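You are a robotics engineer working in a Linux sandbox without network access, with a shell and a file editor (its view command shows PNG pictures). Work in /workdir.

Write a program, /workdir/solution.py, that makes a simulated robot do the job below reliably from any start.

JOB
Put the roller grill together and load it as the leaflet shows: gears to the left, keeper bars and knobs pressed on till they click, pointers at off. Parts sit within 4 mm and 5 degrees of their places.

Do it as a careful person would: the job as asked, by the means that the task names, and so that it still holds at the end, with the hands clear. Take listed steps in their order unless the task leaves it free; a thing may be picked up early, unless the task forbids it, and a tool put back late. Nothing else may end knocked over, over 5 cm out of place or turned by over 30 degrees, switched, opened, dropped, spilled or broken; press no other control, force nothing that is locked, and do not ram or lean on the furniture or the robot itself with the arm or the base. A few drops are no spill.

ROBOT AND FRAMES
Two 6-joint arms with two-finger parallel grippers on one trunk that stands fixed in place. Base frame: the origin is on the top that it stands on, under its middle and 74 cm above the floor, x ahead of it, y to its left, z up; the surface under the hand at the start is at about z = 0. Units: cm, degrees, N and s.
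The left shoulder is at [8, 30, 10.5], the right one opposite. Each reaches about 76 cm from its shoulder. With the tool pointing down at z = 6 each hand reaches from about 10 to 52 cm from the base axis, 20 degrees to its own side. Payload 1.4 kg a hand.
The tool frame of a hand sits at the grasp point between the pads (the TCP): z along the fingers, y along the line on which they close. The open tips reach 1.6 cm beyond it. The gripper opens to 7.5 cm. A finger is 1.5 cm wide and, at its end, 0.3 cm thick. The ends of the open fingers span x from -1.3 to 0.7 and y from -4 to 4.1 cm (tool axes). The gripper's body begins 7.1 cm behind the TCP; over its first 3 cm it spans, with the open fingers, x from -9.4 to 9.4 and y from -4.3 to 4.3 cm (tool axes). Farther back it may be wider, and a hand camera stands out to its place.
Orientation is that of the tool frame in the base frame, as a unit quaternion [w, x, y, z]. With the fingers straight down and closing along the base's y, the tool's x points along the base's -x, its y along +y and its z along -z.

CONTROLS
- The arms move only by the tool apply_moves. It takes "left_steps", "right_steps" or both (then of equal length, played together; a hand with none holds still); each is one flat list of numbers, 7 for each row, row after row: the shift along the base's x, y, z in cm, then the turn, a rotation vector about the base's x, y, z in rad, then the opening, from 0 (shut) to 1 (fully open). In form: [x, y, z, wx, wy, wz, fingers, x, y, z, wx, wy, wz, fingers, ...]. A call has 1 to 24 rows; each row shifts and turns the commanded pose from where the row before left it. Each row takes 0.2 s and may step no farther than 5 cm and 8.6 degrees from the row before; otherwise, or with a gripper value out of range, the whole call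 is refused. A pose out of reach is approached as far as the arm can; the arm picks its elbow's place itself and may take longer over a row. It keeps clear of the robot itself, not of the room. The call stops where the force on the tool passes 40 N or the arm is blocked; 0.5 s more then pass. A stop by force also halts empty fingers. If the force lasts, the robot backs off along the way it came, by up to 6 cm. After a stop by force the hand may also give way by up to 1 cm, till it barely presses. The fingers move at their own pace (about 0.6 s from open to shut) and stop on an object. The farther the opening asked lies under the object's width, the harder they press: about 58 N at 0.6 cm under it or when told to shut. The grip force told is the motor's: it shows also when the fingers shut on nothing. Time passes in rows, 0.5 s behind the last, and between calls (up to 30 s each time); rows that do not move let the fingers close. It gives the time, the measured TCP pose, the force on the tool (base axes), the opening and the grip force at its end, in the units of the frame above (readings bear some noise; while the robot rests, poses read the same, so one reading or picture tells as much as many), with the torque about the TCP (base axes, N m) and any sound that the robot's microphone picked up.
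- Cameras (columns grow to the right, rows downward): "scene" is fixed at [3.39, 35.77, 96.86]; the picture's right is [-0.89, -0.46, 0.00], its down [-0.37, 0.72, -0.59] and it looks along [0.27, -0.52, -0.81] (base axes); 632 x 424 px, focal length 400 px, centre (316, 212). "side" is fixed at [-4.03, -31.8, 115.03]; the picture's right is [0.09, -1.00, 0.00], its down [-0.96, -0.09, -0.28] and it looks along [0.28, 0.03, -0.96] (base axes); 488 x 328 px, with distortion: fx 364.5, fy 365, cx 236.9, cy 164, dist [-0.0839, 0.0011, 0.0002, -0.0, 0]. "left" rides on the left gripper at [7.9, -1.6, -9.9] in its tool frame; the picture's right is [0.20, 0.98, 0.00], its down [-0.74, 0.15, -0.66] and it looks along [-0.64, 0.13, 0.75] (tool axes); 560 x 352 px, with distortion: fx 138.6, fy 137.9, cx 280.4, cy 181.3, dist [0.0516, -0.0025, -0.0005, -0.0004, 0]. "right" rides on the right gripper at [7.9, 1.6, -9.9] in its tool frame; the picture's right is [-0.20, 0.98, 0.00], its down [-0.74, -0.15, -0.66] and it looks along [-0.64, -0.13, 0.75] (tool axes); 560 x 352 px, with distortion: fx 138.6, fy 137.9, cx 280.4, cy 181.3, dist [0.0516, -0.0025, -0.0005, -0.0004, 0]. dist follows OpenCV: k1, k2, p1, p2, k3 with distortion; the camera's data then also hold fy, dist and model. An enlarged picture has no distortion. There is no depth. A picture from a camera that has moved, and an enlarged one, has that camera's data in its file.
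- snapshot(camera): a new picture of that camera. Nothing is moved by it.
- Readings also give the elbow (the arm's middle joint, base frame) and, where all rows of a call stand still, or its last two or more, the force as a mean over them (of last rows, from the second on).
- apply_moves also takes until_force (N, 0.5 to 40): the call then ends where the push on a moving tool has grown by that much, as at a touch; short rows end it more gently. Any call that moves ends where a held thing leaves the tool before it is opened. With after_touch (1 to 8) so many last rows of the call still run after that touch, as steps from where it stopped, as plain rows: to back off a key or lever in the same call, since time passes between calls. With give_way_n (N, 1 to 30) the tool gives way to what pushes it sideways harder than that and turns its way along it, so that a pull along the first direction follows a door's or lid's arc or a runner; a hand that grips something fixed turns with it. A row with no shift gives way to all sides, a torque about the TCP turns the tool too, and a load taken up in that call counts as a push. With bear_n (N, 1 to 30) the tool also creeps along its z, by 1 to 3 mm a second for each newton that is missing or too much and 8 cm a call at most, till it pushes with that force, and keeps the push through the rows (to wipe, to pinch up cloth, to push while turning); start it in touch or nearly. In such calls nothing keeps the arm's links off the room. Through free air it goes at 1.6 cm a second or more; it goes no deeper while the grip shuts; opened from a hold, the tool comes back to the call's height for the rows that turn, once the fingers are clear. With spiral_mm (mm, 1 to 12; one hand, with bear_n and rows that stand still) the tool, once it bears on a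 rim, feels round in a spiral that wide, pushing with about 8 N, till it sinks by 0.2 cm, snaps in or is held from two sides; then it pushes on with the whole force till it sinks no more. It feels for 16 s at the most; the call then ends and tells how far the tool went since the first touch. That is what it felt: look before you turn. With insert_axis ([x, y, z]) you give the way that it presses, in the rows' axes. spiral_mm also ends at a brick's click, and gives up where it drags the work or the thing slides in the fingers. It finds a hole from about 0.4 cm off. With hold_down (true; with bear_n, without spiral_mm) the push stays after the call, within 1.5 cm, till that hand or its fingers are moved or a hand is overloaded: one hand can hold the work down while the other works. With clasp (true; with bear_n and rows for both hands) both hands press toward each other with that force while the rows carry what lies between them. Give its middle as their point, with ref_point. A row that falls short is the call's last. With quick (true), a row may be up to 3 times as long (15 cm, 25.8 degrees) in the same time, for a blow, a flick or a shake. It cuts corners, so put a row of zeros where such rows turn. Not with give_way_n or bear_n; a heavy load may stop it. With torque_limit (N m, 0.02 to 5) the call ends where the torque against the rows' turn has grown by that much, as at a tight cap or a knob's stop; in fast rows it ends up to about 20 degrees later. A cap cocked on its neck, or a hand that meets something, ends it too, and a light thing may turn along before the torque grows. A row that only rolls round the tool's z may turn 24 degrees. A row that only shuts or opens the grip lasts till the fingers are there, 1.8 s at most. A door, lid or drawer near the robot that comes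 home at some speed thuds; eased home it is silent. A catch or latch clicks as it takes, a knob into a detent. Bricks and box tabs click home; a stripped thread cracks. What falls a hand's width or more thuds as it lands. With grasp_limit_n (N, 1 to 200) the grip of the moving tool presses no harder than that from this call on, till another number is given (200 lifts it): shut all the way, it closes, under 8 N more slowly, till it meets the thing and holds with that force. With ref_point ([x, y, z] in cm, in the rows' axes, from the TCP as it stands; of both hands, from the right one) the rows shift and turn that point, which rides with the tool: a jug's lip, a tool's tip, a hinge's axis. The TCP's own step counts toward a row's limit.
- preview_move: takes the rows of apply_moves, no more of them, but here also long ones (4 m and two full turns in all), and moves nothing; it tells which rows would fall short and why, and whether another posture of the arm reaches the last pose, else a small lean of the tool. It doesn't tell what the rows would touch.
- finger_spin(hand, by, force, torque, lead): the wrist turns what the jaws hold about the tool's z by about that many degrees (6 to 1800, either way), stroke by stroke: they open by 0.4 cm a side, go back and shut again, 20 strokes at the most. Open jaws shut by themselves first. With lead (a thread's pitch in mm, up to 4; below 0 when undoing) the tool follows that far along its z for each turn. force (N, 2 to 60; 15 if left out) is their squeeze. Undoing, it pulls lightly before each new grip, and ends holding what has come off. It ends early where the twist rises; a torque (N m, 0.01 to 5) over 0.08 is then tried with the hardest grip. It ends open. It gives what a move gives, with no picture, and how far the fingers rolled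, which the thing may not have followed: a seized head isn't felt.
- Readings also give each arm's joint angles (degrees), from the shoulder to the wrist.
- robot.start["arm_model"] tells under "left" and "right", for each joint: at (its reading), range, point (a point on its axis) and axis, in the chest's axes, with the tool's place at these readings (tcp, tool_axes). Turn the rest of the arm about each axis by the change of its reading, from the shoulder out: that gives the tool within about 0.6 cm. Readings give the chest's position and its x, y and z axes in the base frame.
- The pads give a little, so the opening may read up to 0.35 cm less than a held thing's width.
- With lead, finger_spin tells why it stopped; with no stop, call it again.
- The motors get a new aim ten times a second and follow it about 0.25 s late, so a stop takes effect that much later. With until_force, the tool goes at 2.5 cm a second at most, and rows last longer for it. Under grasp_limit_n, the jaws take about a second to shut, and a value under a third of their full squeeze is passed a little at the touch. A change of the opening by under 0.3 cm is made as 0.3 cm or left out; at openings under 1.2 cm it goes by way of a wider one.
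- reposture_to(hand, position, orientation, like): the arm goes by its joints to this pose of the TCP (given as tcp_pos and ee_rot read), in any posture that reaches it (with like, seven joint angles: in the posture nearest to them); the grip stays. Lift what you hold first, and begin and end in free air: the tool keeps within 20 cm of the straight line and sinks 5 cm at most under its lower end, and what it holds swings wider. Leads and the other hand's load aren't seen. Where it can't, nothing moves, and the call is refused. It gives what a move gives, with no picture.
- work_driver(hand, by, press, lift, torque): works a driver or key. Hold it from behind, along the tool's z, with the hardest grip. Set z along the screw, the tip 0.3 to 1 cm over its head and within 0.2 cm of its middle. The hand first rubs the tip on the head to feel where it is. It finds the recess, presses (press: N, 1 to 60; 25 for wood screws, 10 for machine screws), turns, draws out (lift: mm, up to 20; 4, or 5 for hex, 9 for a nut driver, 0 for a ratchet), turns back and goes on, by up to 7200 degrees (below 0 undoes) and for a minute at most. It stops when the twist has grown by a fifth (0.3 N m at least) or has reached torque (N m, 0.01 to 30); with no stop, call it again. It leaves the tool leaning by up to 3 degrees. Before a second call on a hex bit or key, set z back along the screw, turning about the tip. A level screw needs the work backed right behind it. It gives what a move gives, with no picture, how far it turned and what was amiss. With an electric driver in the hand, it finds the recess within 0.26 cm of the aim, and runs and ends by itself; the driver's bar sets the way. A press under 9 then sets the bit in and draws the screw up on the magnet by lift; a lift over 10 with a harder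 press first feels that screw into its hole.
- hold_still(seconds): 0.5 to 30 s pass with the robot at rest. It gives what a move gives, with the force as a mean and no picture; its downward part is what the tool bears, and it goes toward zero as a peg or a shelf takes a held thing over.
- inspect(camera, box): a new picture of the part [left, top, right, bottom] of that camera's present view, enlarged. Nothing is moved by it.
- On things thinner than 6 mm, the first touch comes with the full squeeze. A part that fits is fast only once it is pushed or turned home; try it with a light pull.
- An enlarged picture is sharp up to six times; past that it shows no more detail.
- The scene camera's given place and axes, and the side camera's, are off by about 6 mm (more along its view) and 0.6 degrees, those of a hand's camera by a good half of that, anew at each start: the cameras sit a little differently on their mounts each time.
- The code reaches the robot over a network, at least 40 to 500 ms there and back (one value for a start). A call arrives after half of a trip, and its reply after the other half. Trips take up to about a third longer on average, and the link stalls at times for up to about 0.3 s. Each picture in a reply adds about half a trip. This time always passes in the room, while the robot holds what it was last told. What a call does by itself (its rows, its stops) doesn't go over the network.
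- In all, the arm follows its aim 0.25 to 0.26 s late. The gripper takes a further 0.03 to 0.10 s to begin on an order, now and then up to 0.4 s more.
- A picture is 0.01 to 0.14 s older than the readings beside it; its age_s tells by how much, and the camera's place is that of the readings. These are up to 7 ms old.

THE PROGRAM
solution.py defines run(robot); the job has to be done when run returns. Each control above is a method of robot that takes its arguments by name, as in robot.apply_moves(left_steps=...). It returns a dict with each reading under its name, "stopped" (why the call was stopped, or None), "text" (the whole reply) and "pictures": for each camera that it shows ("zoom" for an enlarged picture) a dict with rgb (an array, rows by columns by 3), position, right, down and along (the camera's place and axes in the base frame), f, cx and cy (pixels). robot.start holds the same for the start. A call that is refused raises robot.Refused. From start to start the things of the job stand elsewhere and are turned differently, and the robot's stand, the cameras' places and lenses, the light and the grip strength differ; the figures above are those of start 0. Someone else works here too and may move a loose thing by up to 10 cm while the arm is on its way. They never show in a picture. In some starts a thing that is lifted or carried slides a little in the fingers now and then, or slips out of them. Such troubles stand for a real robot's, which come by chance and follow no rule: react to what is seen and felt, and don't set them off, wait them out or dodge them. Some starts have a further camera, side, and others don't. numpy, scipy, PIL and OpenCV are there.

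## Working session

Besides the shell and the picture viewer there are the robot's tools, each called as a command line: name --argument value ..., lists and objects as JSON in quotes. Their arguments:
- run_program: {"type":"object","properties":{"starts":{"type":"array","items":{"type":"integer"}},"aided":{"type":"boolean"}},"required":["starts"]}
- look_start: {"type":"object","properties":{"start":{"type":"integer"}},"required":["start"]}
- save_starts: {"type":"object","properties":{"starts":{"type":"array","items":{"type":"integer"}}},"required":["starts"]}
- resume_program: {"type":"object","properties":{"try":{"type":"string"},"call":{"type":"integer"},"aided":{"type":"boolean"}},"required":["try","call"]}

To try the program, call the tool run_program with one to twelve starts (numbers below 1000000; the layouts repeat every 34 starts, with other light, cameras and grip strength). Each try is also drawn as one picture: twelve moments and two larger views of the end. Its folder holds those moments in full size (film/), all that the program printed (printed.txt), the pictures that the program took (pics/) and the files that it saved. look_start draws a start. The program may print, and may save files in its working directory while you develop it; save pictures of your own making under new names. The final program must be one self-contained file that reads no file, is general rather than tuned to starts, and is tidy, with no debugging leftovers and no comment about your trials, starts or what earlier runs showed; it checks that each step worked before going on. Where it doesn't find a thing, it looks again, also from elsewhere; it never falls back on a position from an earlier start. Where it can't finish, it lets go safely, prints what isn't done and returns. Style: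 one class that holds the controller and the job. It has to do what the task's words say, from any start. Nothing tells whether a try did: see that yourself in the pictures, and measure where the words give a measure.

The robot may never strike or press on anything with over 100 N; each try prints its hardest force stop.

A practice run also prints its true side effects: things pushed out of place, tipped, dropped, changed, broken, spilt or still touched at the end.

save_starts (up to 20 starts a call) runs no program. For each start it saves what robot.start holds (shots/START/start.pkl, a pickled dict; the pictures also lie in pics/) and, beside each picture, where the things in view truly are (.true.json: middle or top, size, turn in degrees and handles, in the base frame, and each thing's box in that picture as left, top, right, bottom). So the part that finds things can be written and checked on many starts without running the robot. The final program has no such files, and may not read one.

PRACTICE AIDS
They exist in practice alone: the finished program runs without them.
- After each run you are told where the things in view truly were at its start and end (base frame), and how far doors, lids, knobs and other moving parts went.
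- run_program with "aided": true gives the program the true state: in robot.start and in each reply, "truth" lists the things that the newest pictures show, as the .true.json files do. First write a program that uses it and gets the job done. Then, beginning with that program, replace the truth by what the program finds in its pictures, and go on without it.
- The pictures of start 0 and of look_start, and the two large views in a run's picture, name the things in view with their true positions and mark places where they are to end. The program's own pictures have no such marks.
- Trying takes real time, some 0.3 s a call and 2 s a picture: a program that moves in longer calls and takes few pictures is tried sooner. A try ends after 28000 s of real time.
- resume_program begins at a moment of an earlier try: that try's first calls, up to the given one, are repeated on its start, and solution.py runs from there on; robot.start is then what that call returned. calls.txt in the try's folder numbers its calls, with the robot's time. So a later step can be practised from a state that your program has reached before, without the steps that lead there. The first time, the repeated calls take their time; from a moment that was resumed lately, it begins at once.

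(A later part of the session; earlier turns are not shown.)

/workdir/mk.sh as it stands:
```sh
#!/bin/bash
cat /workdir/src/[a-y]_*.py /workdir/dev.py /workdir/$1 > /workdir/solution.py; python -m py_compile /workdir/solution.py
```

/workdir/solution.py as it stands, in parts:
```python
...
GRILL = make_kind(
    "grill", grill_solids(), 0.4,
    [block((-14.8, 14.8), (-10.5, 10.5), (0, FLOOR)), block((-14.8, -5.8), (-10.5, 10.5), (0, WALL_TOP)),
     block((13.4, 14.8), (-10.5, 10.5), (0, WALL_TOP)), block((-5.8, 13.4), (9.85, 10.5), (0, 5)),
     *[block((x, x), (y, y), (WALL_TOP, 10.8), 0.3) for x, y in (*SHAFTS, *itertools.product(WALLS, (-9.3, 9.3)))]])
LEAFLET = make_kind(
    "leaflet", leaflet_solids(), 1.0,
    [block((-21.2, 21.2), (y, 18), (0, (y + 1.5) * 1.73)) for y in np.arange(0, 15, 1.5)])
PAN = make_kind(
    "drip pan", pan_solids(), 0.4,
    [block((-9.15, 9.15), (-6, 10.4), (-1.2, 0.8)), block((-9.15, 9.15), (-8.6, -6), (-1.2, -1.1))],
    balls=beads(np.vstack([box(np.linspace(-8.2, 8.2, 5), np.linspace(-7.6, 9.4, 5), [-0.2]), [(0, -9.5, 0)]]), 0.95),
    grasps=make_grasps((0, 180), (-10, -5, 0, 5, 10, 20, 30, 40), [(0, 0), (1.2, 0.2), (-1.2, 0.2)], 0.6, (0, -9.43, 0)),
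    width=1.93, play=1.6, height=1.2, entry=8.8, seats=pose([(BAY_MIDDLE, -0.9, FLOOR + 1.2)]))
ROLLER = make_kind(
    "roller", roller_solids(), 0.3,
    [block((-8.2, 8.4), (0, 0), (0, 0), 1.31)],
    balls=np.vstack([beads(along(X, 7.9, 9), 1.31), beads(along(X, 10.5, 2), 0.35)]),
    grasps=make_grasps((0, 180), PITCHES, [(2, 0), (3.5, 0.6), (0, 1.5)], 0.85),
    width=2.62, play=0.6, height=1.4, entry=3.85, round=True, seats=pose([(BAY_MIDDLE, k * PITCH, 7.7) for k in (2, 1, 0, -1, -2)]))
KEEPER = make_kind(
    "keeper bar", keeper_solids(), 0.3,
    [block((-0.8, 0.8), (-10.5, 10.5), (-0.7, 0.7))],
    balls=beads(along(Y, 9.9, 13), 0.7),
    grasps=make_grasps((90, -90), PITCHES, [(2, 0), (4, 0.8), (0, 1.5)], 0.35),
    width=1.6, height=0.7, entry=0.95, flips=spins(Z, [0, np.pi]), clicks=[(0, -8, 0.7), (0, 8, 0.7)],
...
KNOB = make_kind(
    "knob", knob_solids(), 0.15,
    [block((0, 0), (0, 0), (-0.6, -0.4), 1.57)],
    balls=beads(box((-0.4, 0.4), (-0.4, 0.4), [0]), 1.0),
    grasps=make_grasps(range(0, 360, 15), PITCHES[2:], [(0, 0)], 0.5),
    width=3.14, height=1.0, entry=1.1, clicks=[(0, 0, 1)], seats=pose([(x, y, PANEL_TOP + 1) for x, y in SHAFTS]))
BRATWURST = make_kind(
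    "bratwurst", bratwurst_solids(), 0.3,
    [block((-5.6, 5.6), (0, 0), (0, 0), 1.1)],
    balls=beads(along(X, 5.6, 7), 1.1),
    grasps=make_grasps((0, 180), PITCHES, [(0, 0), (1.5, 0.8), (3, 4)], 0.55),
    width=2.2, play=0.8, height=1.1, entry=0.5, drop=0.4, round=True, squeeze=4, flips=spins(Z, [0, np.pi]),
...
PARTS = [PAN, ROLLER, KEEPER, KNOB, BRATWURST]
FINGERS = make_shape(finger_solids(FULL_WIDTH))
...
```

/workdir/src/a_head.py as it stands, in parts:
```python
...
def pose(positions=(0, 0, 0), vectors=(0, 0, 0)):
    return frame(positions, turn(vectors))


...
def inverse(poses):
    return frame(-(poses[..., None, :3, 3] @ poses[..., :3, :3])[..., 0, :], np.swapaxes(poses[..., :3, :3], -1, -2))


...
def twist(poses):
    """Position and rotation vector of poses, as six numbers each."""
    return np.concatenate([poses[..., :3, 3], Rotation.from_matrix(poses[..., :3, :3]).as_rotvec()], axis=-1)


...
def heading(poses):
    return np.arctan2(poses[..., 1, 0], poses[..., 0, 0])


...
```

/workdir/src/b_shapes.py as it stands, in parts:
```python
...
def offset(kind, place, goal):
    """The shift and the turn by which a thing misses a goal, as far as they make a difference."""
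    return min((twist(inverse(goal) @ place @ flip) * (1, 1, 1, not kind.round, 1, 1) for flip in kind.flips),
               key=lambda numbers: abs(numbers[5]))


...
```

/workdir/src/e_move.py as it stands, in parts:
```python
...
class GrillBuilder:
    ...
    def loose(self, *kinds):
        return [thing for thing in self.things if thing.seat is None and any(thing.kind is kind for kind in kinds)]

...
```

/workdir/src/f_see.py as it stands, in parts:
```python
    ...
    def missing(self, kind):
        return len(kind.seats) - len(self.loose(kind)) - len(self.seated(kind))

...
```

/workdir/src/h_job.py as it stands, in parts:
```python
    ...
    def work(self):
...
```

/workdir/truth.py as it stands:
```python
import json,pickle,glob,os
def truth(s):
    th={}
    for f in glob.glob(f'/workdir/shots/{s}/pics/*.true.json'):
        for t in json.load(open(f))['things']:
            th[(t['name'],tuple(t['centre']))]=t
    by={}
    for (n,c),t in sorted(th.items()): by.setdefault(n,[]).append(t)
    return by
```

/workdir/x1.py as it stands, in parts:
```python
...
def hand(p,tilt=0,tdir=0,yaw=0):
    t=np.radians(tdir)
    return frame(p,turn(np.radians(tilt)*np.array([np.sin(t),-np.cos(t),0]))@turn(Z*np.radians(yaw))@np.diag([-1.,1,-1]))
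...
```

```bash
        costs, angles = self.reach_costs(arm, tools, rise)
        costs += 6 * lack + sum(3 * np.exp(-length((tools - past)[..., :3, :] * (2, 2, 2, 0.25)).sum(-1) ** 2) for past in self.tried)
        possible = np.isfinite(costs)
        points, gaps = self.clearance(arm, angles[possible], kind.width + gap, ignored=thing)
        fingers = np.minimum(gaps, points[..., 2] - floor)[..., :FINGER_BEADS].min((1, 2))
        body = gaps[..., FINGER_BEADS:].min((1, 2))
        costs[possible] += 3 * np.maximum(1 - fingers / 0.35, 0) ** 2 + 120 * np.maximum(-0.08 - fingers, 0)
        costs[possible] += 4 * np.maximum(1 - body / 1.8, 0) ** 2 + 60 * np.maximum(-body, 0)
        best = costs.argmin(0), np.arange(len(grasps))
        return costs[best], tools[best]

    def seat_stations(self, arm, thing, seat, grasps):
        kind = thing.kind
        return self.stations(arm, thing, self.grill.pose @ pose(kind.drop * Z) @ seat, grasps, kind.stops[0][2] + 0.7, kind.play)

    def in_grill(self, thing):
        return distance(carry(inverse(self.grill.pose), thing.pose[:3, 3]), [around(GRILL.blocks)]) < 1

    def plan(self, things, seat):
        """The cheapest way to get one of these things to the seat, if need be by laying it down on the way."""
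        require(things, "it can't be found")
        kind, plans = things[0].kind, []
        ends = np.array([self.seat_stations(arm, things[0], seat, kind.grasps)[0] for arm in self.arms])
        for thing in things:
            rise = max(LIFT, self.in_grill(thing) * (WALL_TOP + 2 - thing.pose[2, 3]))
            starts, tools = map(np.array, zip(*[self.stations(arm, thing, thing.pose, kind.grasps, rise, kind.gap) for arm in self.arms]))
            plans.append(Record(thing=thing, rise=rise, starts=starts + kind.costs, tools=tools, totals=starts + kind.costs + ends, spot=None))
        best = min(plans, key=lambda plan: plan.totals.min())
        easiest = min(plans, key=lambda plan: plan.starts.min())
        if best.totals.min() > min(easiest.starts.min() + (ends + kind.costs).min() + RELAY_COST, HOPELESS):
            best = min([best, *self.relays(easiest, ends + kind.costs)], key=lambda plan: plan.totals.min())
        require(best.totals.min() < HOPELESS, f"no hand can get the {kind.name} to its place")
        number, index = np.unravel_index(best.totals.argmin(), best.totals.shape)
        best.arm, best.grasp = self.arms[number], inverse(best.thing.pose) @ best.tools[number, index]
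        return best

    def relays(self, plan, ends):
        """Plans that lay the thing on a free spot of the table, from where another grasp can take it on."""
        thing, kind = plan.thing, plan.thing.kind
        for spot, cost in self.free_spots(thing, [(plan.starts, kind.grasps), (ends, kind.grasps)]):
            there = np.array([self.stations(arm, thing, spot, kind.grasps, LIFT, kind.gap)[0] for arm in self.arms])
            totals = plan.starts + there + (there + ends).min() + cost + RELAY_COST - 2
            yield Record(**{**vars(plan), "totals": totals, "spot": spot})

    def free_spots(self, thing, needs):
        """Some free places for a thing on the table, each with a cost for its tightness.

        They suit all the needs, each of which gives the costs of some grasps for both arms, and these grasps.
        """
        kind, shifts = thing.kind, range(-6, 7, 2)
        middles = np.vstack([box(range(8, 52, 3), range(-54, 55, 4), [0]) + self.table[1] * Y, box(shifts, shifts, [0]) + thing.pose[:3, 3] * (1, 1, 0)])
        spots = (pose(middles + kind.height * Z)[:, None] @ spins(Z, heading(thing.pose) + np.radians(range(0, 360, 20)))).reshape(-1, 4, 4)
        points = carry(spots, kind.balls[:, :3])
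        gaps = np.minimum(distance(points, ROOM + FEET), -3 - distance(points, [self.table]))
        for other in self.things:
            if other is not thing:
                gaps = np.minimum(gaps, distance(carry(inverse(other.pose), points), [around(other.kind.blocks)]))
        gaps = (gaps - kind.balls[:, 3]).min(1)
        spots, tightness = spots[gaps > 1], 6 / gaps[gaps > 1]
        totals = tightness
        for costs, grasps in needs:
            options = [self.reach_costs(arm, spots @ grasps[index], LIFT)[0] + own[index]
                       for arm, own in zip(self.arms, costs) for index in np.argsort(own)[:16]]
            totals = totals + np.min(options, axis=0)
        order = np.argsort(totals)[:np.sum(totals < HOPELESS)]
        chosen = order[[rank for rank in np.unique(np.geomspace(1, 600, 26).astype(int)) - 1 if rank < len(order)]]
        return list(zip(spots[chosen], tightness[chosen]))

E
cat > src/h_job.py <<'E'
    # ------------------------------------------------------------ taking and placing

    def approach(self, kind, seat):
        """Chooses a thing for the seat and a way to bring it there, and looks at it from close above."""
        things = [thing for thing in self.loose(kind) if self.in_grill(thing)] or self.loose(kind)
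        for _ in range(3):
            plan = self.plan(things, seat)
            things, before = [plan.thing], plan.thing.pose
            self.focus = before[:3, 3] * (1, 1, 0)
            plan.arm.opening = kind.width + 2.5
            self.hover(plan.arm, backed_off(before @ plan.grasp, plan.rise))
            self.sight_loose(plan.arm, plan.thing, True)
            if length(offset(kind, plan.thing.pose, before) * (1, 1, 1, 0, 6, 6)) < 0.5:
                break
        return plan

    def pick(self, plan):
        arm, thing, kind = plan.arm, plan.thing, plan.thing.kind
        self.tried.append(thing.pose @ plan.grasp)
        arm.opening = kind.width + kind.gap
        self.steer(arm, np.eye(4), backed_off(thing.pose @ plan.grasp, LIFT), 0.4, 2)
        self.sight_loose(arm, thing, False)
        for rise, tolerance, tries in ((LIFT / 2, 0.2, 3), (0, 0.15, 3)):
            self.steer(arm, np.eye(4), backed_off(thing.pose @ plan.grasp, rise), tolerance, tries)
        self.set_fingers(arm, 0, kind.squeeze)
        require(kind is PAN or abs(arm.width - kind.width) < 0.5, f"the fingers missed the {kind.name}")
        thing.grip, thing.ideal, thing.width = inverse(arm.hand) @ thing.pose, inverse(plan.grasp), arm.width
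        arm.load = thing
        self.lift(arm, plan.rise)
        self.sight_load(arm, self.picture(arm, carry(thing.pose, kind.shape.corners + 1.5 * np.sign(kind.shape.corners))))

    def let_go(self, arm, gap, rise):
        thing, arm.load = arm.load, None
        self.set_fingers(arm, thing.kind.width + gap)
        self.lift(arm, rise)

    def lay_down(self, arm, spot):
        thing, kind = arm.load, arm.load.kind
        tool = self.stations(arm, thing, spot, inverse(thing.grip)[None], LIFT, kind.gap)[1][0]
        place = tool @ thing.grip
        self.hover(arm, pose(LIFT * Z) @ tool)
        self.attempt(self.sight_load, arm, self.picture(arm, carry(thing.pose, kind.shape.corners + 1.5 * np.sign(kind.shape.corners))))
        self.steer(arm, thing.grip, pose(1.2 * Z) @ place, 0.3, 2)
        self.attempt(self.slide, arm, pose((kind.drop / 2 - 0.1) * Z) @ place @ inverse(thing.grip), 0.4)
        require(arm.load, self.trouble)
        self.let_go(arm, kind.gap, LIFT + 1)
        thing.pose = levelled(kind, thing.pose)

    def lay_aside(self, arm):
        """Lays the held thing on a free spot of the table."""
        thing, grasps = arm.load, inverse(arm.load.grip)[None]
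        spots = self.free_spots(thing, [([[0 if other is arm else np.inf] for other in self.arms], grasps)])
        costs = [self.stations(arm, thing, spot, grasps, LIFT, thing.kind.gap)[0][0] + cost for spot, cost in spots]
        require(min(costs, default=np.inf) < HOPELESS, f"there is no room to lay the {thing.kind.name} down")
        self.lay_down(arm, spots[np.argmin(costs)][0])

    def guide(self, arm, seat, stop, tolerance, tries):
        """Brings the held thing to an offset from its seat, in short steps; it must not hang up on the way."""
        thing, kind = arm.load, arm.load.kind
        here, stop = offset(kind, thing.pose, self.grill.pose @ seat)[:3], np.add(stop, kind.drop * Z)
        if here[2] < kind.stops[0][2] + kind.drop + 1.5:
            for point in np.linspace(here, stop, int(length(stop - here) / 0.8) + 2)[1:-1]:
                self.steer(arm, thing.grip, self.grill.pose @ pose(point) @ seat, 0.13, 2)
                require(thing.pose[2, 3] < (self.grill.pose @ pose(point) @ seat)[2, 3] + 0.6, f"the {kind.name} hangs up")
        self.steer(arm, thing.grip, self.grill.pose @ pose(stop) @ seat, tolerance, tries)

    def line_up(self, arm, seat, stop):
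        """Steers and looks by turns till the held thing stands at an offset from its seat."""
        kind = arm.load.kind
        lever = max(length(kind.shape.corners).max(), 2.5)
        for tolerance in (0.11, 0.12, 0.14, 0.17, 0.2, 0.25):
            self.guide(arm, seat, stop, 0.09, 4)
            error = self.sight_seat(arm, seat, 0.15) - np.r_[np.add(stop, kind.drop * Z), 0, 0, 0]
            if length(error * (1, 1, 0.3, 0, 0, 0.7 * lever)) < tolerance:
                return
        raise Setback(f"the {kind.name} can't be lined up")

    def press(self, arm, seat):
        """Pushes the held thing down, harder and harder, till it clicks."""
        thing = arm.load
        for force in (8, 13, 18, 23, 27):
            if self.clicked or not self.bear(arm, thing.pose[:3, 3], force):
                break
        self.bear(arm, thing.pose[:3, 3], 0)
        require(self.clicked, f"the {thing.kind.name} didn't click")

    def trim(self, arm, seat):
        """Turns a knob that is on its shaft till it points the right way."""
        for _ in range(4):
            error = self.sight_seat(arm, seat, 0.15)[5]
            if abs(error) < 1.5 * DEGREE:
                break
            self.steer(arm, arm.load.grip, arm.load.pose @ spins(Z, -error), 0.12, 2)

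    def mount(self, arm, seat):
        """Carries the held thing to its seat, puts it in and lets it go."""
        thing, kind = arm.load, arm.load.kind
        costs, tools = self.seat_stations(arm, thing, seat, inverse(thing.grip)[None])
        require(costs[0] < HOPELESS, f"the hand can't get the {kind.name} to its place")
        renaming = inverse(tools[0] @ thing.grip) @ self.grill.pose @ pose(kind.drop * Z) @ seat
        thing.grip, thing.ideal = thing.grip @ renaming, thing.ideal @ renaming
        self.hover(arm, pose((kind.stops[0][2] + 0.7) * Z) @ tools[0])
        self.sight_seat(arm, seat, 0.5)
        self.guide(arm, seat, np.add(kind.stops[0], 0.9 * Z), 0.25, 4)
        self.sight_seat(arm, seat, 0.15)
        self.clicked = False
        for stop in kind.stops:
            self.line_up(arm, seat, stop)
        lags = arm.lags.copy()
        self.attempt(self.guide, arm, seat, (0, 0, 0), 0.15, 2)
        require(arm.load, self.trouble)
        if kind.clicks:
            self.press(arm, seat)
        else:
            error = self.sight_seat(arm, seat, 0.15)
            require(length(error[:2]) < kind.slack + 0.1 and error[2] < kind.drop + 0.5, f"the {kind.name} doesn't go into its place")
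        arm.lags = lags
        if kind is KNOB:
            self.attempt(self.trim, arm, seat)
        thing.seat = seat
        self.move_grill(self.grill.pose)
        self.let_go(arm, kind.play, max(5, WALL_TOP + 3 - arm.hand[2, 3]))

    def confirm(self, arm, thing):
        """Looks, if need be from several sides, whether a thing sits in its seat; if not, it counts as loose again."""
        def check():
            view = self.picture(arm, carry(self.grill.pose @ thing.seat, thing.kind.shape.corners + 6 * np.sign(thing.kind.shape.corners)))
            self.sight_grill(view, 0.3)
            self.check_seat(view, thing)

        for count in range(3):
            if count:
                self.look_from_above(arm, carry(self.grill.pose, thing.seat[:3, 3]), 22)
            if self.attempt(check):
                return
        thing.seat, thing.pose = None, levelled(thing.kind, thing.pose)
        raise self.trouble

    def withdraw(self, arm):
        """After a setback: gets a hand that is low down clear of what it was working on."""
        arm.lags = np.array([-FRICTION, FRICTION])
        if not arm.load and arm.opening == 0:
            self.set_fingers(arm, arm.width + 1)
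        over_grill = distance(carry(inverse(self.grill.pose), arm.hand[:3, 3]), [around(GRILL.blocks)]) < 4
        rise = (WALL_TOP + 7 if over_grill else 8) - arm.hand[2, 3]
        if rise > 1:
            self.lift(arm, rise)

    # ------------------------------------------------------------ the job

    def bring(self, kind, seat):
        """One try at getting a thing of this kind into the seat."""
        for _ in range(4):
            plan = self.approach(kind, seat)
            self.pick(plan)
            if plan.spot is None:
                break
            self.lay_down(plan.arm, plan.spot)
        arm = plan.arm
        for _ in range(3):
            require(arm.load, self.trouble)
            if self.attempt(self.mount, arm, seat) or plan.thing.seat is not None:
                return self.confirm(arm, plan.thing)
            self.focus = plan.thing.pose[:3, 3] * (1, 1, 0)
            self.withdraw(arm)
            self.find_grill()
        raise self.trouble

    def recover(self, kind, failures):
        """Frees the hands and looks again at the grill and at the loose things, the more widely the more has failed."""
        for arm in self.arms:
            self.attempt(self.withdraw, arm)
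            if arm.load:
                self.lay_aside(arm)
        self.find_grill()
        self.search([kind], [self.focus] * 2, 1 if failures < 2 else 8)

    def install(self, kind, seat):
        self.tried = []
        for failures in range(7):
            if self.attempt(self.bring, kind, seat):
                return
            trouble = self.trouble
            self.attempt(self.recover, kind, failures)
            require(not any(arm.load for arm in self.arms), self.trouble)
        raise trouble

    def assemble(self):
        self.calibrate()
        self.find_leaflet()
        self.search(PARTS, least=6)
        self.unseen, self.focus = [], self.grill.pose[:3, 3]
        for kind in PARTS:
            for seat in kind.seats:
                self.install(kind, seat)

    def work(self):
        try:
            self.assemble()
        except (Setback, self.robot.Refused) as trouble:
            left = [f"{len(kind.seats) - len(self.seated(kind))} x {kind.name}" for kind in PARTS if len(self.seated(kind)) < len(kind.seats)]
            print(f"Stopped: {trouble}. Not in place: {', '.join(left)}.")
        for arm in self.arms:
            if arm.load:
                self.attempt(self.lay_aside, arm)
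            self.attempt(self.park, arm)


E
python - <<'E'
from ed import sub
sub('src/a_head.py','from scipy.spatial import ConvexHull','from scipy.linalg import block_diag\nfrom scipy.spatial import ConvexHull')
sub('src/b_shapes.py','''ROOM = [''','''FEET = [block((2, 10), (y - 10, y + 10), (0, 2)) for y in (-30, 30)]
ROOM = [''')
sub('src/b_shapes.py','''    turns: the turns that are hard to tell apart from afar; balls: what stands for it in a hand;''','''    turns: the turns that are hard to tell apart from afar; sure: the score of a fit that shows it for sure;
    balls: what stands for it in a hand;''')
sub('src/b_shapes.py','''round=False, squeeze=200,
                 gap=1.5, play=1.0, drop=0.0, clicks=False, slack=0.45)''','''round=False, sure=0.73,
                 squeeze=200, gap=1.5, play=1.0, seats=[None], drop=0.0, clicks=False, slack=0.45)''')
sub('src/b_shapes.py','turns=BOTH_WAYS, round=True, width=2.6','turns=BOTH_WAYS, round=True, sure=0.69, width=2.6')
E
cat > mock.py <<'E'
import os; os.environ["OMP_NUM_THREADS"]=os.environ["OPENBLAS_NUM_THREADS"]="1"
import pickle,glob,time,sys
exec(''.join(open(_f).read() for _f in sorted(glob.glob('/workdir/src/[a-y]_*.py'))))
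from truth import truth
np.set_printoptions(precision=1,suppress=True,linewidth=190)
NAMES={'roller grill':GRILL,'drip pan':PAN,'steel roller':ROLLER,'keeper bar':KEEPER,'dial knob':KNOB,'bratwurst':BRATWURST,'roller rest':REST,'sausage board':BOARD}
LEAF=pickle.load(open('/workdir/leaf.pkl','rb'))
def true_pose(t):
    c=np.array(t['centre'],float)
    if t['name']=='roller grill': c[2]=0
    if t['name'] in('roller rest','sausage board'): c[2]=0.33
    return pose(c,Z*np.radians(t['yaw']))
class Mock(GrillBuilder):
    def __init__(s,n):
        super().__init__(Record(start=pickle.load(open(f'/workdir/shots/{n}/start.pkl','rb'))))
        tr=truth(n); s.unseen=[]
        s.things=[make_thing(NAMES[k],true_pose(t)) for k,v in tr.items() for t in v if k in NAMES]
        s.grill=[t for t in s.things if t.kind is GRILL][0]
        for stand,part,h in((BOARD,BRATWURST,2),(REST,ROLLER,2.5)):
            up=[t.pose for t in s.loose(part) if t.pose[2,3]>h]
            if not s.loose(stand) and up: s.things.append(make_thing(stand,pose(np.mean([p[:3,3] for p in up],0)*(1,1,0)+0.33*Z,heading(up[0])*Z)))
        x,y,a=LEAF[n]; s.things.append(make_thing(LEAFLET,pose((x,y,0),Z*np.radians(a)))); s.table=block((-6,74),(y-60,y+60),(-50,50))
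        for arm in s.arms: s.jump(arm,np.array([np.sign(arm.points[0, 1]) * 35, -15, 5, 65, 0, 0]) * DEGREE)
    def jump(s,arm,q): arm.angles=q; arm.hand=tool_at(arm,q)
if __name__=='__main__':
  for n in map(int,sys.argv[1:]) if sys.argv[1:] else range(34):
    c=Mock(n); out=[]; t0=time.time()
    for kind in PARTS:
        o=kind.name[:2]+':'
        for seat in kind.seats:
            for hop in range(4):
                loose=c.loose(kind)
                if not loose: o+=' ?'; break
                try: p=c.plan(loose,seat)
                except Setback: o+=' FAIL'+str([t.pose[:2,3].round() for t in loose][0]); break
                o+=f' {p.arm.name[0].upper()}{p.totals.min():.0f}'
                if p.spot is not None: p.thing.pose=p.spot; o+='>'; continue
                p.thing.pose=c.grill.pose@seat; p.thing.seat=seat; break
        out.append(o.replace('> ','>'))
    print(n,' | '.join(out),f'{time.time()-t0:.0f}s',flush=True)
E
python -c "
import pickle; s=pickle.load(open('shots/0/start.pkl','rb')); print(s.keys())"; timeout 500 python mock.py 1 2
```

```text
dict_keys(['stopped', 'text', 'time', 'left_tcp_pos', 'left_ee_rot', 'left_contact_force', 'left_moment', 'left_width', 'left_grip_force', 'left_joint angles', 'left_elbow', 'right_tcp_pos', 'right_ee_rot', 'right_contact_force', 'right_moment', 'right_width', 'right_grip_force', 'right_joint angles', 'right_elbow', 'chest position', 'chest axes', 'pictures', 'arm_model'])
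1 dr: R1 | ro: L1 L1 L1 L1 L1 | ke: R2 R0 | kn: L1 L6>L0 | br: R2 R2 R2 R2 16s
2 dr: R7 | ro: L1 L1 L1 L1 L1 | ke: R2 R0 | kn: L1 L3 | br: R2 R2 R2 R6 13s
```

```bash
cd /workdir && (python mock.py $(seq 0 16) > mock_a.txt 2>&1 &) ; (python mock.py $(seq 17 33) > mock_b.txt 2>&1 &) ; cat > dev.py <<'E'

# ================= development only
import pickle, time, traceback
np.set_printoptions(precision=2,suppress=True,linewidth=190)
LOG=open('log.txt','w'); T0=time.process_time(); SHOTS=[]; COUNT=[0]
NAMES={'roller grill':GRILL,'drip pan':PAN,'steel roller':ROLLER,'keeper bar':KEEPER,'dial knob':KNOB,'bratwurst':BRATWURST}
ALL=(*NAMES.values(),LEAFLET,FINGERS,REST,BOARD)
def fmt(a):
    if isinstance(a,np.ndarray): return '['+' '.join(f'{x:.2f}'.rstrip('0').rstrip('.') for x in a.ravel())+']'
    return f'{a:.2f}' if isinstance(a,float) else str(a)
def say(*a): print(f'[{COUNT[0]}]',*map(fmt,a),file=LOG,flush=True)
def brief(T): t=twist(T); return np.r_[t[:3],np.degrees(t[3:]).round(1)]
def deg(t): return np.r_[t[:3],np.degrees(t[3:]).round(1)]
def xyz(T): return np.r_[T[:3,3].round(1),round(np.degrees(heading(T)))]
def name_of(shape): return next((q.name for q in ALL if q.shape.points is shape.points),None)
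def true_pose(t):
    c=np.array(t['centre'],float)
    if t['name']=='roller grill': c[2]=0
    return pose(c,Z*np.radians(t['yaw']))
class Tap:
    def __init__(s,r): s.r=r; s.start=r.start; s.Refused=r.Refused; s.truth=r.start.get('truth')
    def __getattr__(s,n):
        f=getattr(s.r,n)
        def g(**k):
            COUNT[0]+=1; r=f(**k)
            if r.get('truth'): s.truth=r['truth']
            if r.get('stopped'): say('STOP',r['stopped'][:130])
            for l in r['text'].split('\n'):
                if any(w in l for w in('out of reach','heard')): say('TEXT',l[:130])
            return r
        return g
class Dev(GrillBuilder):
    gauge=np.eye(4); quiet=False
    def attempt(self,step,*a):
        ok=super().attempt(step,*a)
        if not ok: say('SETBACK in',step.__name__,':',self.trouble,'@',' '.join(f.name for f in traceback.extract_tb(self.trouble.__traceback__)[2:] if f.name not in('require','attempt'))[:90])
        return ok
    def calibrate(self):
        super().calibrate()
        for o in self.state[:30].reshape(2,15): say('cal',np.degrees(o[:6]),o[6:9],o[12:])
        say('GRILL',xyz(self.grill.pose))
        if self.robot.truth:
            g=[t for t in self.robot.truth if t['name']=='roller grill']
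            if g: self.gauge=self.grill.pose@inverse(true_pose(g[0])); say('gauge',brief(self.gauge))
    def picture(self,arm,points):
        v=super().picture(arm,points); v.id=len(SHOTS); v.call=COUNT[0]
        SHOTS.append(dict(png=cv2.imencode('.png',(v.colours-25).astype(np.uint8))[1],eye=v.eye,f=v.f,centre=v.centre,hand=arm.hand,width=arm.width,arm=arm.name,angles=arm.angles,readings=arm.readings,offsets=arm.offsets,mount=arm.mount,gauge=self.gauge,truth=self.robot.truth,fits=[],tag='',call=COUNT[0],things=[(t.kind.name,t.pose,t.seat) for t in self.things]))
        return v
    def best_fit(self,view,shape,guess,doubt,screens,*a,**k):
        r=super().best_fit(view,shape,guess,doubt,screens,*a,**k); name=name_of(shape)
        if not self.quiet or r.score>0.66:
            SHOTS[view.id]['fits'].append(dict(name=name,guess=guess,doubt=doubt,pose=r.pose,score=r.score,share=r.share,screens=[(name_of(s),p,g) for s,p,g in screens]))
        if not self.quiet: say(f' v{view.id} {name[:6]} {r.score:.2f}/{r.share:.2f}',brief(inverse(guess)@r.pose))
        return r
    def survey(self,spot,reach):
        self.quiet=True
        try: super().survey(spot,reach); SHOTS[-1].update(tag='survey',spot=spot); say(f'survey v{len(SHOTS)-1}',spot.round(),'missing',[self.missing(k) for k in PARTS+STANDS])
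        finally: self.quiet=False
    def search(self,*a,**k):
        super().search(*a,**k); say('FOUND',*[f'{t.kind.name[:4]}{fmt(xyz(t.pose))}{t.score:.2f}' for t in self.loose(*PARTS,*STANDS)])
    def sight_loose(self,arm,thing,first):
        self.quiet=first; before=thing.pose
        try: super().sight_loose(arm,thing,first)
        finally:
            self.quiet=False
            if first: say(f' v{len(SHOTS)-1} first',[round(float(f['score']),2) for f in SHOTS[-1]['fits']][-9:],brief(inverse(before)@thing.pose))
    def find_grill(self):
        before=self.grill.pose; v=super().find_grill(); say('GRILL moved',brief(inverse(before)@self.grill.pose)); return v
    def plan(self,things,seat):
        p=super().plan(things,seat); say('PLAN',p.thing.kind.name,p.arm.name,float(p.totals.min()),xyz(p.thing.pose),*(() if p.spot is None else ('relay',xyz(p.spot)))); return p
    def steer(self,arm,grip,goal,tol,tries):
        n=COUNT[0]; super().steer(arm,grip,goal,tol,tries); say(f'  steer {COUNT[0]-n}/{tol}',brief(inverse(goal)@arm.hand@grip),'z',arm.hand[2,3],'F',np.round(self.reply[arm.name+'_contact_force']))
    def bear(self,arm,point,force):
        ok=super().bear(arm,point,force); say('  bear',force,ok,'z',arm.hand[2,3],'F',np.round(self.reply[arm.name+'_contact_force'])); return ok
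    def set_fingers(self,arm,o,force=200):
        super().set_fingers(arm,o,force); say('  fingers',float(o),'->',arm.width,self.reply[arm.name+'_grip_force'])
    def sight_seat(self,arm,seat,shift):
        e=super().sight_seat(arm,seat,shift); say(' seat',deg(e)); return e
    def check_seat(self,view,thing):
        try: super().check_seat(view,thing)
        finally: say('CHECK',thing.kind.name,deg(offset(thing.kind,thing.pose,self.grill.pose@thing.seat)))
    def mount(self,arm,seat):
        say('MOUNT'); return super().mount(arm,seat)
def run(robot):
    c=Dev(Tap(robot))
    try: c.work()
    except Exception: say(traceback.format_exc()); print('CRASH')
    finally:
        pickle.dump(SHOTS,open('shots.pkl','wb')); say('END',c.reply['time'],'cpu',time.process_time()-T0)
E
echo > x0.py; ./mk.sh x0.py
```

```text
(no output)
```

run_program --starts '[1,9,3]'

```text
start 1: the program ran to its end; ended at 5770 s after 2180 calls; force stops 1, the hardest at 40 N; side effects: none; picture: runs/023_start1/film.png
truly, at the start (base frame, cm): roller grill middle [34.4, 1.0, 5.6], turned -96.0 degrees; drip pan middle [33.0, -26.1, 1.2], turned -87.0 degrees; steel roller middle [22.0, 38.0, 1.4], turned 76.0 degrees; steel roller middle [31.1, 32.4, 2.7], turned -88.0 degrees; steel roller middle [35.9, 32.6, 2.7], turned -88.0 degrees; steel roller middle [40.7, 32.8, 2.7], turned -88.0 degrees; steel roller middle [45.5, 33.0, 2.7], turned -88.0 degrees; bratwurst middle [53.9, -22.4, 2.1], turned -5.0 degrees; bratwurst middle [53.5, -26.8, 2.1], turned -5.0 degrees; bratwurst middle [54.3, -46.6, 1.1], turned 179.0 degrees; bratwurst middle [27.0, -51.9, 1.1], turned -22.0 degrees; keeper bar middle [33.6, -39.9, 0.7], turned -93.0 degrees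; dial knob middle [55.8, 35.0, 1.0], turned -147.0 degrees; keeper bar middle [32.5, -44.4, 0.7], turned -90.0 degrees; dial knob middle [63.5, 35.8, 1.0], turned 92.0 degrees; roller rest middle [35.9, 32.6, 1.4], turned -88.0 degrees
truly, at the end (base frame, cm): roller grill middle [34.4, 1.0, 5.6], turned -96.0 degrees; drip pan middle [33.4, -2.5, 2.4], turned -96.0 degrees; steel roller middle [30.7, -5.4, 10.7], turned -130.0 degrees; steel roller middle [41.1, -3.5, 7.8], turned -96.0 degrees; steel roller middle [37.6, -3.0, 7.8], turned -96.0 degrees; steel roller middle [34.0, -2.6, 7.8], turned -96.0 degrees; steel roller middle [36.5, 51.8, 1.4], turned -3.0 degrees; bratwurst middle [53.9, -22.4, 2.1], turned -5.0 degrees; bratwurst middle [53.5, -26.8, 2.1], turned -5.0 degrees; bratwurst middle [54.3, -46.6, 1.1], turned 179.0 degrees; bratwurst middle [27.0, -51.9, 1.1], turned -22.0 degrees; keeper bar middle [33.6, -39.9, 0.7], turned -93.0 degrees; dial knob middle [55.8, 35.0, 1.0], turned -147.0 degrees; keeper bar middle [32.5, -44.4, 0.7], turned -90.0 degrees; dial knob middle [63.5, 35.8, 1.0], turned 92.0 degrees; roller rest middle [36.5, 33.5, 1.4], turned -90.0 degrees
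Stopped: the roller hangs up. Not in place: 2 x roller, 2 x keeper bar, 2 x knob, 4 x bratwurst.

start 9: the program ran to its end; ended at 2180 s after 760 calls; force stops 0; side effects: none; picture: runs/023_start9/film.png
truly, at the start (base frame, cm): roller grill middle [34.6, -3.8, 5.6], turned -98.0 degrees; drip pan middle [29.7, -32.3, 1.2], turned -89.0 degrees; steel roller middle [15.0, 29.6, 1.4], turned -98.0 degrees; steel roller middle [28.2, 25.9, 2.7], turned -94.0 degrees; steel roller middle [33.0, 25.5, 2.7], turned -94.0 degrees; steel roller middle [37.8, 25.2, 2.7], turned -94.0 degrees; steel roller middle [42.5, 24.8, 2.7], turned -94.0 degrees; bratwurst middle [49.4, -28.7, 2.1], turned 9.0 degrees; bratwurst middle [50.6, -55.3, 1.1], turned 165.0 degrees; bratwurst middle [50.7, -37.4, 2.1], turned 9.0 degrees; bratwurst middle [54.9, -48.4, 1.1], turned -153.0 degrees; keeper bar middle [29.5, -46.2, 0.7], turned -84.0 degrees; dial knob middle [54.1, 31.8, 1.0], turned -117.0 degrees; keeper bar middle [8.5, -52.6, 0.7], turned 54.0 degrees; dial knob middle [60.7, 38.3, 1.0], turned -22.0 degrees; roller rest middle [33.0, 25.5, 1.4], turned -94.0 degrees
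truly, at the end (base frame, cm): roller grill middle [34.6, -3.8, 5.6], turned -98.0 degrees; drip pan middle [33.4, -7.2, 2.4], turned -98.0 degrees; steel roller middle [15.0, 29.6, 1.4], turned -98.0 degrees; steel roller middle [41.2, -8.5, 7.8], turned -98.0 degrees; steel roller middle [34.1, -7.3, 7.8], turned -98.0 degrees; steel roller middle [37.7, -8.0, 7.8], turned -98.0 degrees; steel roller middle [39.3, 46.5, 1.4], turned -5.0 degrees; bratwurst middle [49.4, -28.7, 2.1], turned 9.0 degrees; bratwurst middle [50.6, -55.3, 1.1], turned 165.0 degrees; bratwurst middle [50.7, -37.4, 2.1], turned 9.0 degrees; bratwurst middle [54.9, -48.4, 1.1], turned -153.0 degrees; keeper bar middle [29.5, -46.2, 0.7], turned -84.0 degrees; dial knob middle [54.1, 31.8, 1.0], turned -117.0 degrees; keeper bar middle [8.5, -52.6, 0.7], turned 54.0 degrees; dial knob middle [60.7, 38.3, 1.0], turned -22.0 degrees; sausage board middle [50.4, -35.2, 1.1], turned 9.0 degrees
Stopped: row 1 steps farther than a row can; nothing moved. Not in place: 2 x roller, 2 x keeper bar, 2 x knob, 4 x bratwurst.

start 3: the program ran to its end; ended at 3549 s after 1623 calls; force stops 0; side effects: none; picture: runs/023_start3/film.png
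truly, at the start (base frame, cm): roller grill middle [35.7, -18.5, 5.6], turned -91.0 degrees; drip pan middle [18.7, -46.8, 1.2], turned -90.0 degrees; steel roller middle [17.0, 5.0, 1.4], turned 100.0 degrees; steel roller middle [31.2, 13.4, 2.7], turned -81.0 degrees; steel roller middle [36.0, 14.2, 2.7], turned -81.0 degrees; steel roller middle [40.7, 14.9, 2.7], turned -81.0 degrees; steel roller middle [45.5, 15.7, 2.7], turned -81.0 degrees; bratwurst middle [61.9, -42.3, 1.6], turned -179.0 degrees; bratwurst middle [55.0, -67.4, 1.1], turned -41.0 degrees; bratwurst middle [51.5, -51.0, 2.1], turned -3.0 degrees; bratwurst middle [51.3, -55.4, 2.1], turned -3.0 degrees; keeper bar middle [32.3, -62.8, 0.7], turned -92.0 degrees; dial knob middle [55.4, 10.3, 1.0], turned -98.0 degrees; keeper bar middle [29.8, -71.9, 0.7], turned -119.0 degrees; dial knob middle [64.7, 13.9, 1.0], turned -76.0 degrees; roller rest middle [36.0, 14.2, 1.4], turned -81.0 degrees
truly, at the end (base frame, cm): roller grill middle [31.9, -14.4, 5.6], turned -89.0 degrees; drip pan middle [31.3, -18.0, 2.4], turned -88.0 degrees; steel roller middle [24.7, -18.3, 7.8], turned -89.0 degrees; steel roller middle [39.2, -18.0, 7.8], turned -89.0 degrees; steel roller middle [35.6, -18.0, 7.8], turned -89.0 degrees; steel roller middle [32.0, -18.2, 7.8], turned -89.0 degrees; steel roller middle [28.4, -18.4, 7.8], turned -89.0 degrees; bratwurst middle [26.6, -18.3, 9.3], turned -89.0 degrees; bratwurst middle [30.2, -18.2, 9.4], turned 91.0 degrees; bratwurst middle [37.4, -17.8, 9.4], turned 91.0 degrees; bratwurst middle [33.8, -18.1, 9.3], turned 91.0 degrees; keeper bar middle [31.7, -7.9, 10.7], turned -89.0 degrees; dial knob middle [37.0, -3.3, 11.0], turned -89.0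 degrees; keeper bar middle [32.2, -28.5, 10.7], turned -89.0 degrees; dial knob middle [27.4, -3.5, 11.0], turned -88.0 degrees; sausage board middle [51.6, -48.8, 1.1], turned -3.0 degrees
```

```bash
cd /workdir && cat > lg.sh <<'E'
#!/bin/bash
# lg.sh RUN : overview of events
grep -h "SETBACK\|STOP\|TEXT\|GRILL\|CHECK\|PLAN\|END\|Error" /workdir/runs/$1/log.txt | cut -c1-${2:-150}
E
chmod +x lg.sh; ./lg.sh 023_start9; grep "survey\|FOUND" runs/023_start9/log.txt | head -8 | cut -c1-700; tail -1 runs/023_start1/log.txt;  cat mock_a.txt mock_b.txt
```

```text
[36] GRILL [34.2 -3.8 -0 -99]
[97] PLAN drip pan right 2.03 [28.7 -32.6 0.7 -90]
[140] SETBACK in mount : the grill isn't where it was seen @ mount line_up sight_seat sight_seat sight_grill
[146] GRILL moved [0.09 0.32 -0.13 -0 -0.4 -0.2]
[146] SETBACK in mount : the hand can't get the drip pan to its place @ mount
[149] GRILL moved [-0.11 0.16 0 0 0 0.1]
[149] SETBACK in mount : the hand can't get the drip pan to its place @ mount
[151] GRILL moved [0.12 -0.23 0 0 0 -0.2]
[151] SETBACK in bring : the hand can't get the drip pan to its place @ mount mount
[162] GRILL moved [-0.08 -0.31 0 0 0 0.2]
[165] PLAN drip pan right 0.31 [26.1 -32.5 1.2 84]
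[237] CHECK drip pan [-0.23 0.22 0.12 -0.3 0.4 0.3]
[237] SETBACK in check : the drip pan doesn't sit in its place @ check_seat check_seat
[239] CHECK drip pan [-0.18 -0.16 0.13 0.3 0.6 -0.3]
[239] PLAN roller right 3.83 [27.8 26.2 2.8 -95]
[241] PLAN roller right 3.26 [27.5 26.1 3.3 -95]
[284] CHECK roller [-0.12 0.14 -0.1 0 0.6 -0]
[284] PLAN roller left 4.09 [37.4 25.4 2.7 -95] relay [14 -0.4 1.4 -95]
[305] PLAN roller left 0.82 [14 -0.6 2 -95]
[348] CHECK roller [-0.13 0.05 0.1 0 -0.4 -0]
[348] PLAN roller left 0.76 [32.5 25.8 2.8 -96]
[384] CHECK roller [0.01 -0.01 0.12 0 -0.2 0]
[384] PLAN roller left 0.65 [42 24.9 2.6 -96]
[395] TEXT left hand out of reach, approached as far as the arm can: row 16 (row 16: joint 4 at its end (1 is at the shoulder); short by 1.0 
[473] SETBACK in mount : the roller can't be lined up @ mount line_up
[481] GRILL moved [-0.02 0.06 -0.04 -0 -0.1 -0.1]
[549] SETBACK in mount : the roller hangs up @ mount line_up guide
[556] GRILL moved [-0.31 0.03 -0.14 0.2 0.2 0.1]
[645] SETBACK in mount : the roller can't be lined up @ mount line_up
[652] GRILL moved [-0.22 0.05 -0.21 0.2 0.2 0]
[652] SETBACK in bring : the roller can't be lined up @ mount mount line_up
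[669] GRILL moved [0.17 0.27 0 0 0 -0.6]
[671] PLAN roller left 4.15 [39 46 2 -5] relay [11 -0.4 1.4 -105]
[677] SETBACK in bring : no hand can get the roller to its place @ approach plan plan
[684] GRILL moved [-0.12 -0.07 0 0 0 -0.2]
[691] PLAN roller right 5.57 [14.6 30 1.9 -99]
[696] TEXT right hand out of reach, approached as far as the arm can: row 17 (row 17: the arm would meet the other arm; short by 1.5 cm and 1
[697] TEXT right hand out of reach, approached as far as the arm can: row 1 (row 1: the arm would meet the other arm; short by 1.0 cm and 1.0
[698] TEXT right hand out of reach, approached as far as the arm can: row 1 (row 1: the arm would meet the other arm; short by 0.5 cm and 0.0
[700] TEXT right hand out of reach, approached as far as the arm can: row 1 (row 1: the arm would meet the other arm; short by 2.7 cm and 3.0
[709] SETBACK in bring : the fingers missed the roller @ pick
[712] TEXT right hand out of reach, approached as far as the arm can: row 2 (row 2: the arm can't take that pose from this posture; short by 
[716] GRILL moved [-0.1 0.06 0 0 0 0.1]
[717] TEXT right hand out of reach, approached as far as the arm can: row 7 (row 7: the arm can't take that pose from this posture; short by 
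[727] TEXT right hand out of reach, approached as far as the arm can: row 3 (row 3: joint 4 at its end (1 is at the shoulder); short by 1.1 c
[737] TEXT right hand out of reach, approached as far as the arm can: row 1 (row 1: joint 4 at its end (1 is at the shoulder); short by 3.2 c
[746] TEXT right hand out of reach, approached as far as the arm can: row 3 (row 3: joint 4 at its end (1 is at the shoulder); short by 0.9 c
[750] TEXT right hand out of reach, approached as far as the arm can: row 2 (row 2: joint 4 at its end (1 is at the shoulder); short by 2.2 c
[751] TEXT right hand out of reach, approached as far as the arm can: row 3 (row 3: joint 4 at its end (1 is at the shoulder); short by 2.1 c
[752] TEXT right hand out of reach, approached as far as the arm can: row 5 (row 5: joint 4 at its end (1 is at the shoulder); short by 0.7 c
[757] TEXT right hand out of reach, approached as far as the arm can: row 1 (row 1: joint 4 at its end (1 is at the shoulder); short by 2.2 c
[760] END 2179.80 cpu 616.91
[44] survey v17 [26 -40 0] missing [1, 5, 1, 2, 2, 1, 1]
[47] survey v18 [54 -40 0] missing [1, 5, 1, 2, 0, 1, 0]
[51] survey v19 [54 -2 0] missing [1, 5, 1, 2, 0, 1, 0]
[53] survey v20 [26 -2 0] missing [1, 5, 1, 2, 0, 1, 0]
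[57] survey v21 [26 36 0] missing [1, 3, 1, 2, 0, 0, 0]
[59] survey v22 [54 36 0] missing [1, 0, 1, 0, 0, 0, 0]
[64] survey v23 [21 -32 0] missing [0, 0, 1, 0, 0, 0, 0]
[66] survey v24 [61 -39 0] missing [0, 0, 1, 0, 0, 0, 0]
[2180] END 5770.00 cpu 1867.03
0 dr: R2 | ro: R0 R0 R1 R1 R1 | ke: R0 R0 | kn: L1 L1 | br: R2 R3 R4 R5 11s
1 dr: R1 | ro: L1 L1 L1 L1 L1 | ke: R2 R0 | kn: L1 L6>L0 | br: R2 R2 R2 R2 16s
2 dr: R7 | ro: L1 L1 L1 L1 L1 | ke: R2 R0 | kn: L1 L3 | br: R2 R2 R2 R6 25s
3 dr: R4 | ro: R0 R1 R1 R2 L3 | ke: R0 R0 | kn: L2 L2 | br: R2 R2 R3 R5 17s
4 dr: R4 | ro: L2 L1 L1 L1 L1 | ke: R1 R0 | kn: L1 L1 | br: R2 R2 R2 R6 35s
5 dr: R1 | ro: L3 L2 L2 L1 R4>R0 | ke: R1 R0 | kn: L2 L5 | br: R2 R2 R2 R5 87s
6 dr: R1 | ro: R1 R1 R1 L1 L1 | ke: R1 R0 | kn: L1 L1 | br: R2 R2 R2 R5 67s
7 dr: R7 | ro: L2 L2 L2 L3 L5>R1 | ke: R2 R0 | kn: L1 L3 | br: R2 R2 R2 R2 99s
8 dr: R3 | ro: L1 L1 L1 L1 L1 | ke: R1 R0 | kn: L6>R1 L4 | br: R2 R2 R4 R43 82s
9 dr: R1 | ro: L1 L1 L1 L1 R7 | ke: R1 R0 | kn: L1 L2 | br: R2 R2 R2 R2 56s
10 dr: R1 | ro: L1 L1 L1 L1 L2 | ke: R2 R0 | kn: L2 L11>L0 | br: R2 R2 R2 R2 51s
11 dr: L2 | ro: L0 L0 L0 L1 L1 | ke: R4>L0 R1 | kn: L0 L5>L0 | br: L2 R4 R3 R3 69s
12 dr: R1 | ro: L1 L1 L1 L1 L2 | ke: R1 R0 | kn: L1 L2 | br: R2 R2 R2 R11 57s
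13 dr: R1 | ro: R2 R2 L2 L1 L1 | ke: R1 R0 | kn: L1 L6>R0 | br: R2 R2 R2 R4 76s
14 dr: L2 | ro: L0 L1 L1 L1 L1 | ke: R4>L0 R4>L0 | kn: L3 L7 | br: L3 L4 R5 R4 89s
15 dr: R1 | ro: R1 R1 R1 R1 R1 | ke: R0 R0 | kn: L2 L6>R0 | br: R2 R2 R2 R4 79s
16 dr: R2 | ro: L1 L1 L1 L1 L4 | ke: R1 R0 | kn: L3 L3 | br: R2 R2 R2 R2 72s
17 dr: R1 | ro: L1 L1 L1 L1 L1 | ke: R1 R0 | kn: L1 L1 | br: R2 R2 R3 R3 13s
18 dr: R2 | ro: L1 L0 L0 L1 L1 | ke: R4>L0 R1 | kn: L2 L1 | br: R2 R2 R3 R3 22s
19 dr: R1 | ro: R1 L1 L1 L1 L1 | ke: R1 R0 | kn: L1 L3 | br: R2 R2 R2 R3 22s
20 dr: R2 | ro: R0 R1 R1 R1 R2 | ke: R0 R0 | kn: L2 L6>R0 | br: R2 R2 R3 R5 25s
21 dr: R1 | ro: R1 L2 L2 L1 L2 | ke: R1 R0 | kn: L1 L2 | br: R2 R2 R2 R3 58s
22 dr: R1 | ro: R1 L1 L1 L1 L1 | ke: R1 R0 | kn: L1 L2 | br: R2 R2 R2 R3 55s
23 dr: R4 | ro: R1 L1 L1 L1 L1 | ke: R0 R0 | kn: L1 L3 | br: R2 R2 R3 R3 65s
24 dr: R1 | ro: L3 L2 L2 L1 L5 | ke: R1 R0 | kn: L1 L1 | br: R2 R2 R2 R2 63s
25 dr: R2 | ro: R1 R1 R1 R2 L3 | ke: R0 R0 | kn: L1 L6>R0 | br: R2 R2 R2 R5 87s
26 dr: R1 | ro: R2 R2 L2 L1 L1 | ke: R1 R0 | kn: L1 L2 | br: R2 R2 R2 R11 57s
27 dr: R1 | ro: L2 L1 L1 L1 L5>R0 | ke: R1 R0 | kn: L1 L1 | br: R2 R2 R2 R3 66s
28 dr: R1 | ro: L1 L1 L1 L1 L4>L0 | ke: R4 R0 | kn: L2 L4 | br: R3 R2 R2 R3 64s
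29 dr: R3 | ro: L1 L1 L1 L1 R4 | ke: R1 R0 | kn: L3 L6>R1 | br: R1 R2 R2 R3 79s
30 dr: R2 | ro: R1 R1 R1 R1 L1 | ke: R0 R0 | kn: L5>R1 L7>R0 | br: R2 R2 R3 R10 98s
31 dr: L4 | ro: L0 L1 L1 L1 L1 | ke: R4>L0 R1 | kn: L9>L0 FAIL[63. 55.] | br: L3 R4 R3 R10 99s
32 dr: R1 | ro: R0 R1 R1 R2 R2 | ke: R0 R0 | kn: L2 L7>R0 | br: R2 R2 R4 R9 80s
33 dr: R4 | ro: L2 L1 L1 L1 L1 | ke: R1 R0 | kn: L2 L9>L0 | br: R2 R2 R2 R2 59s
```

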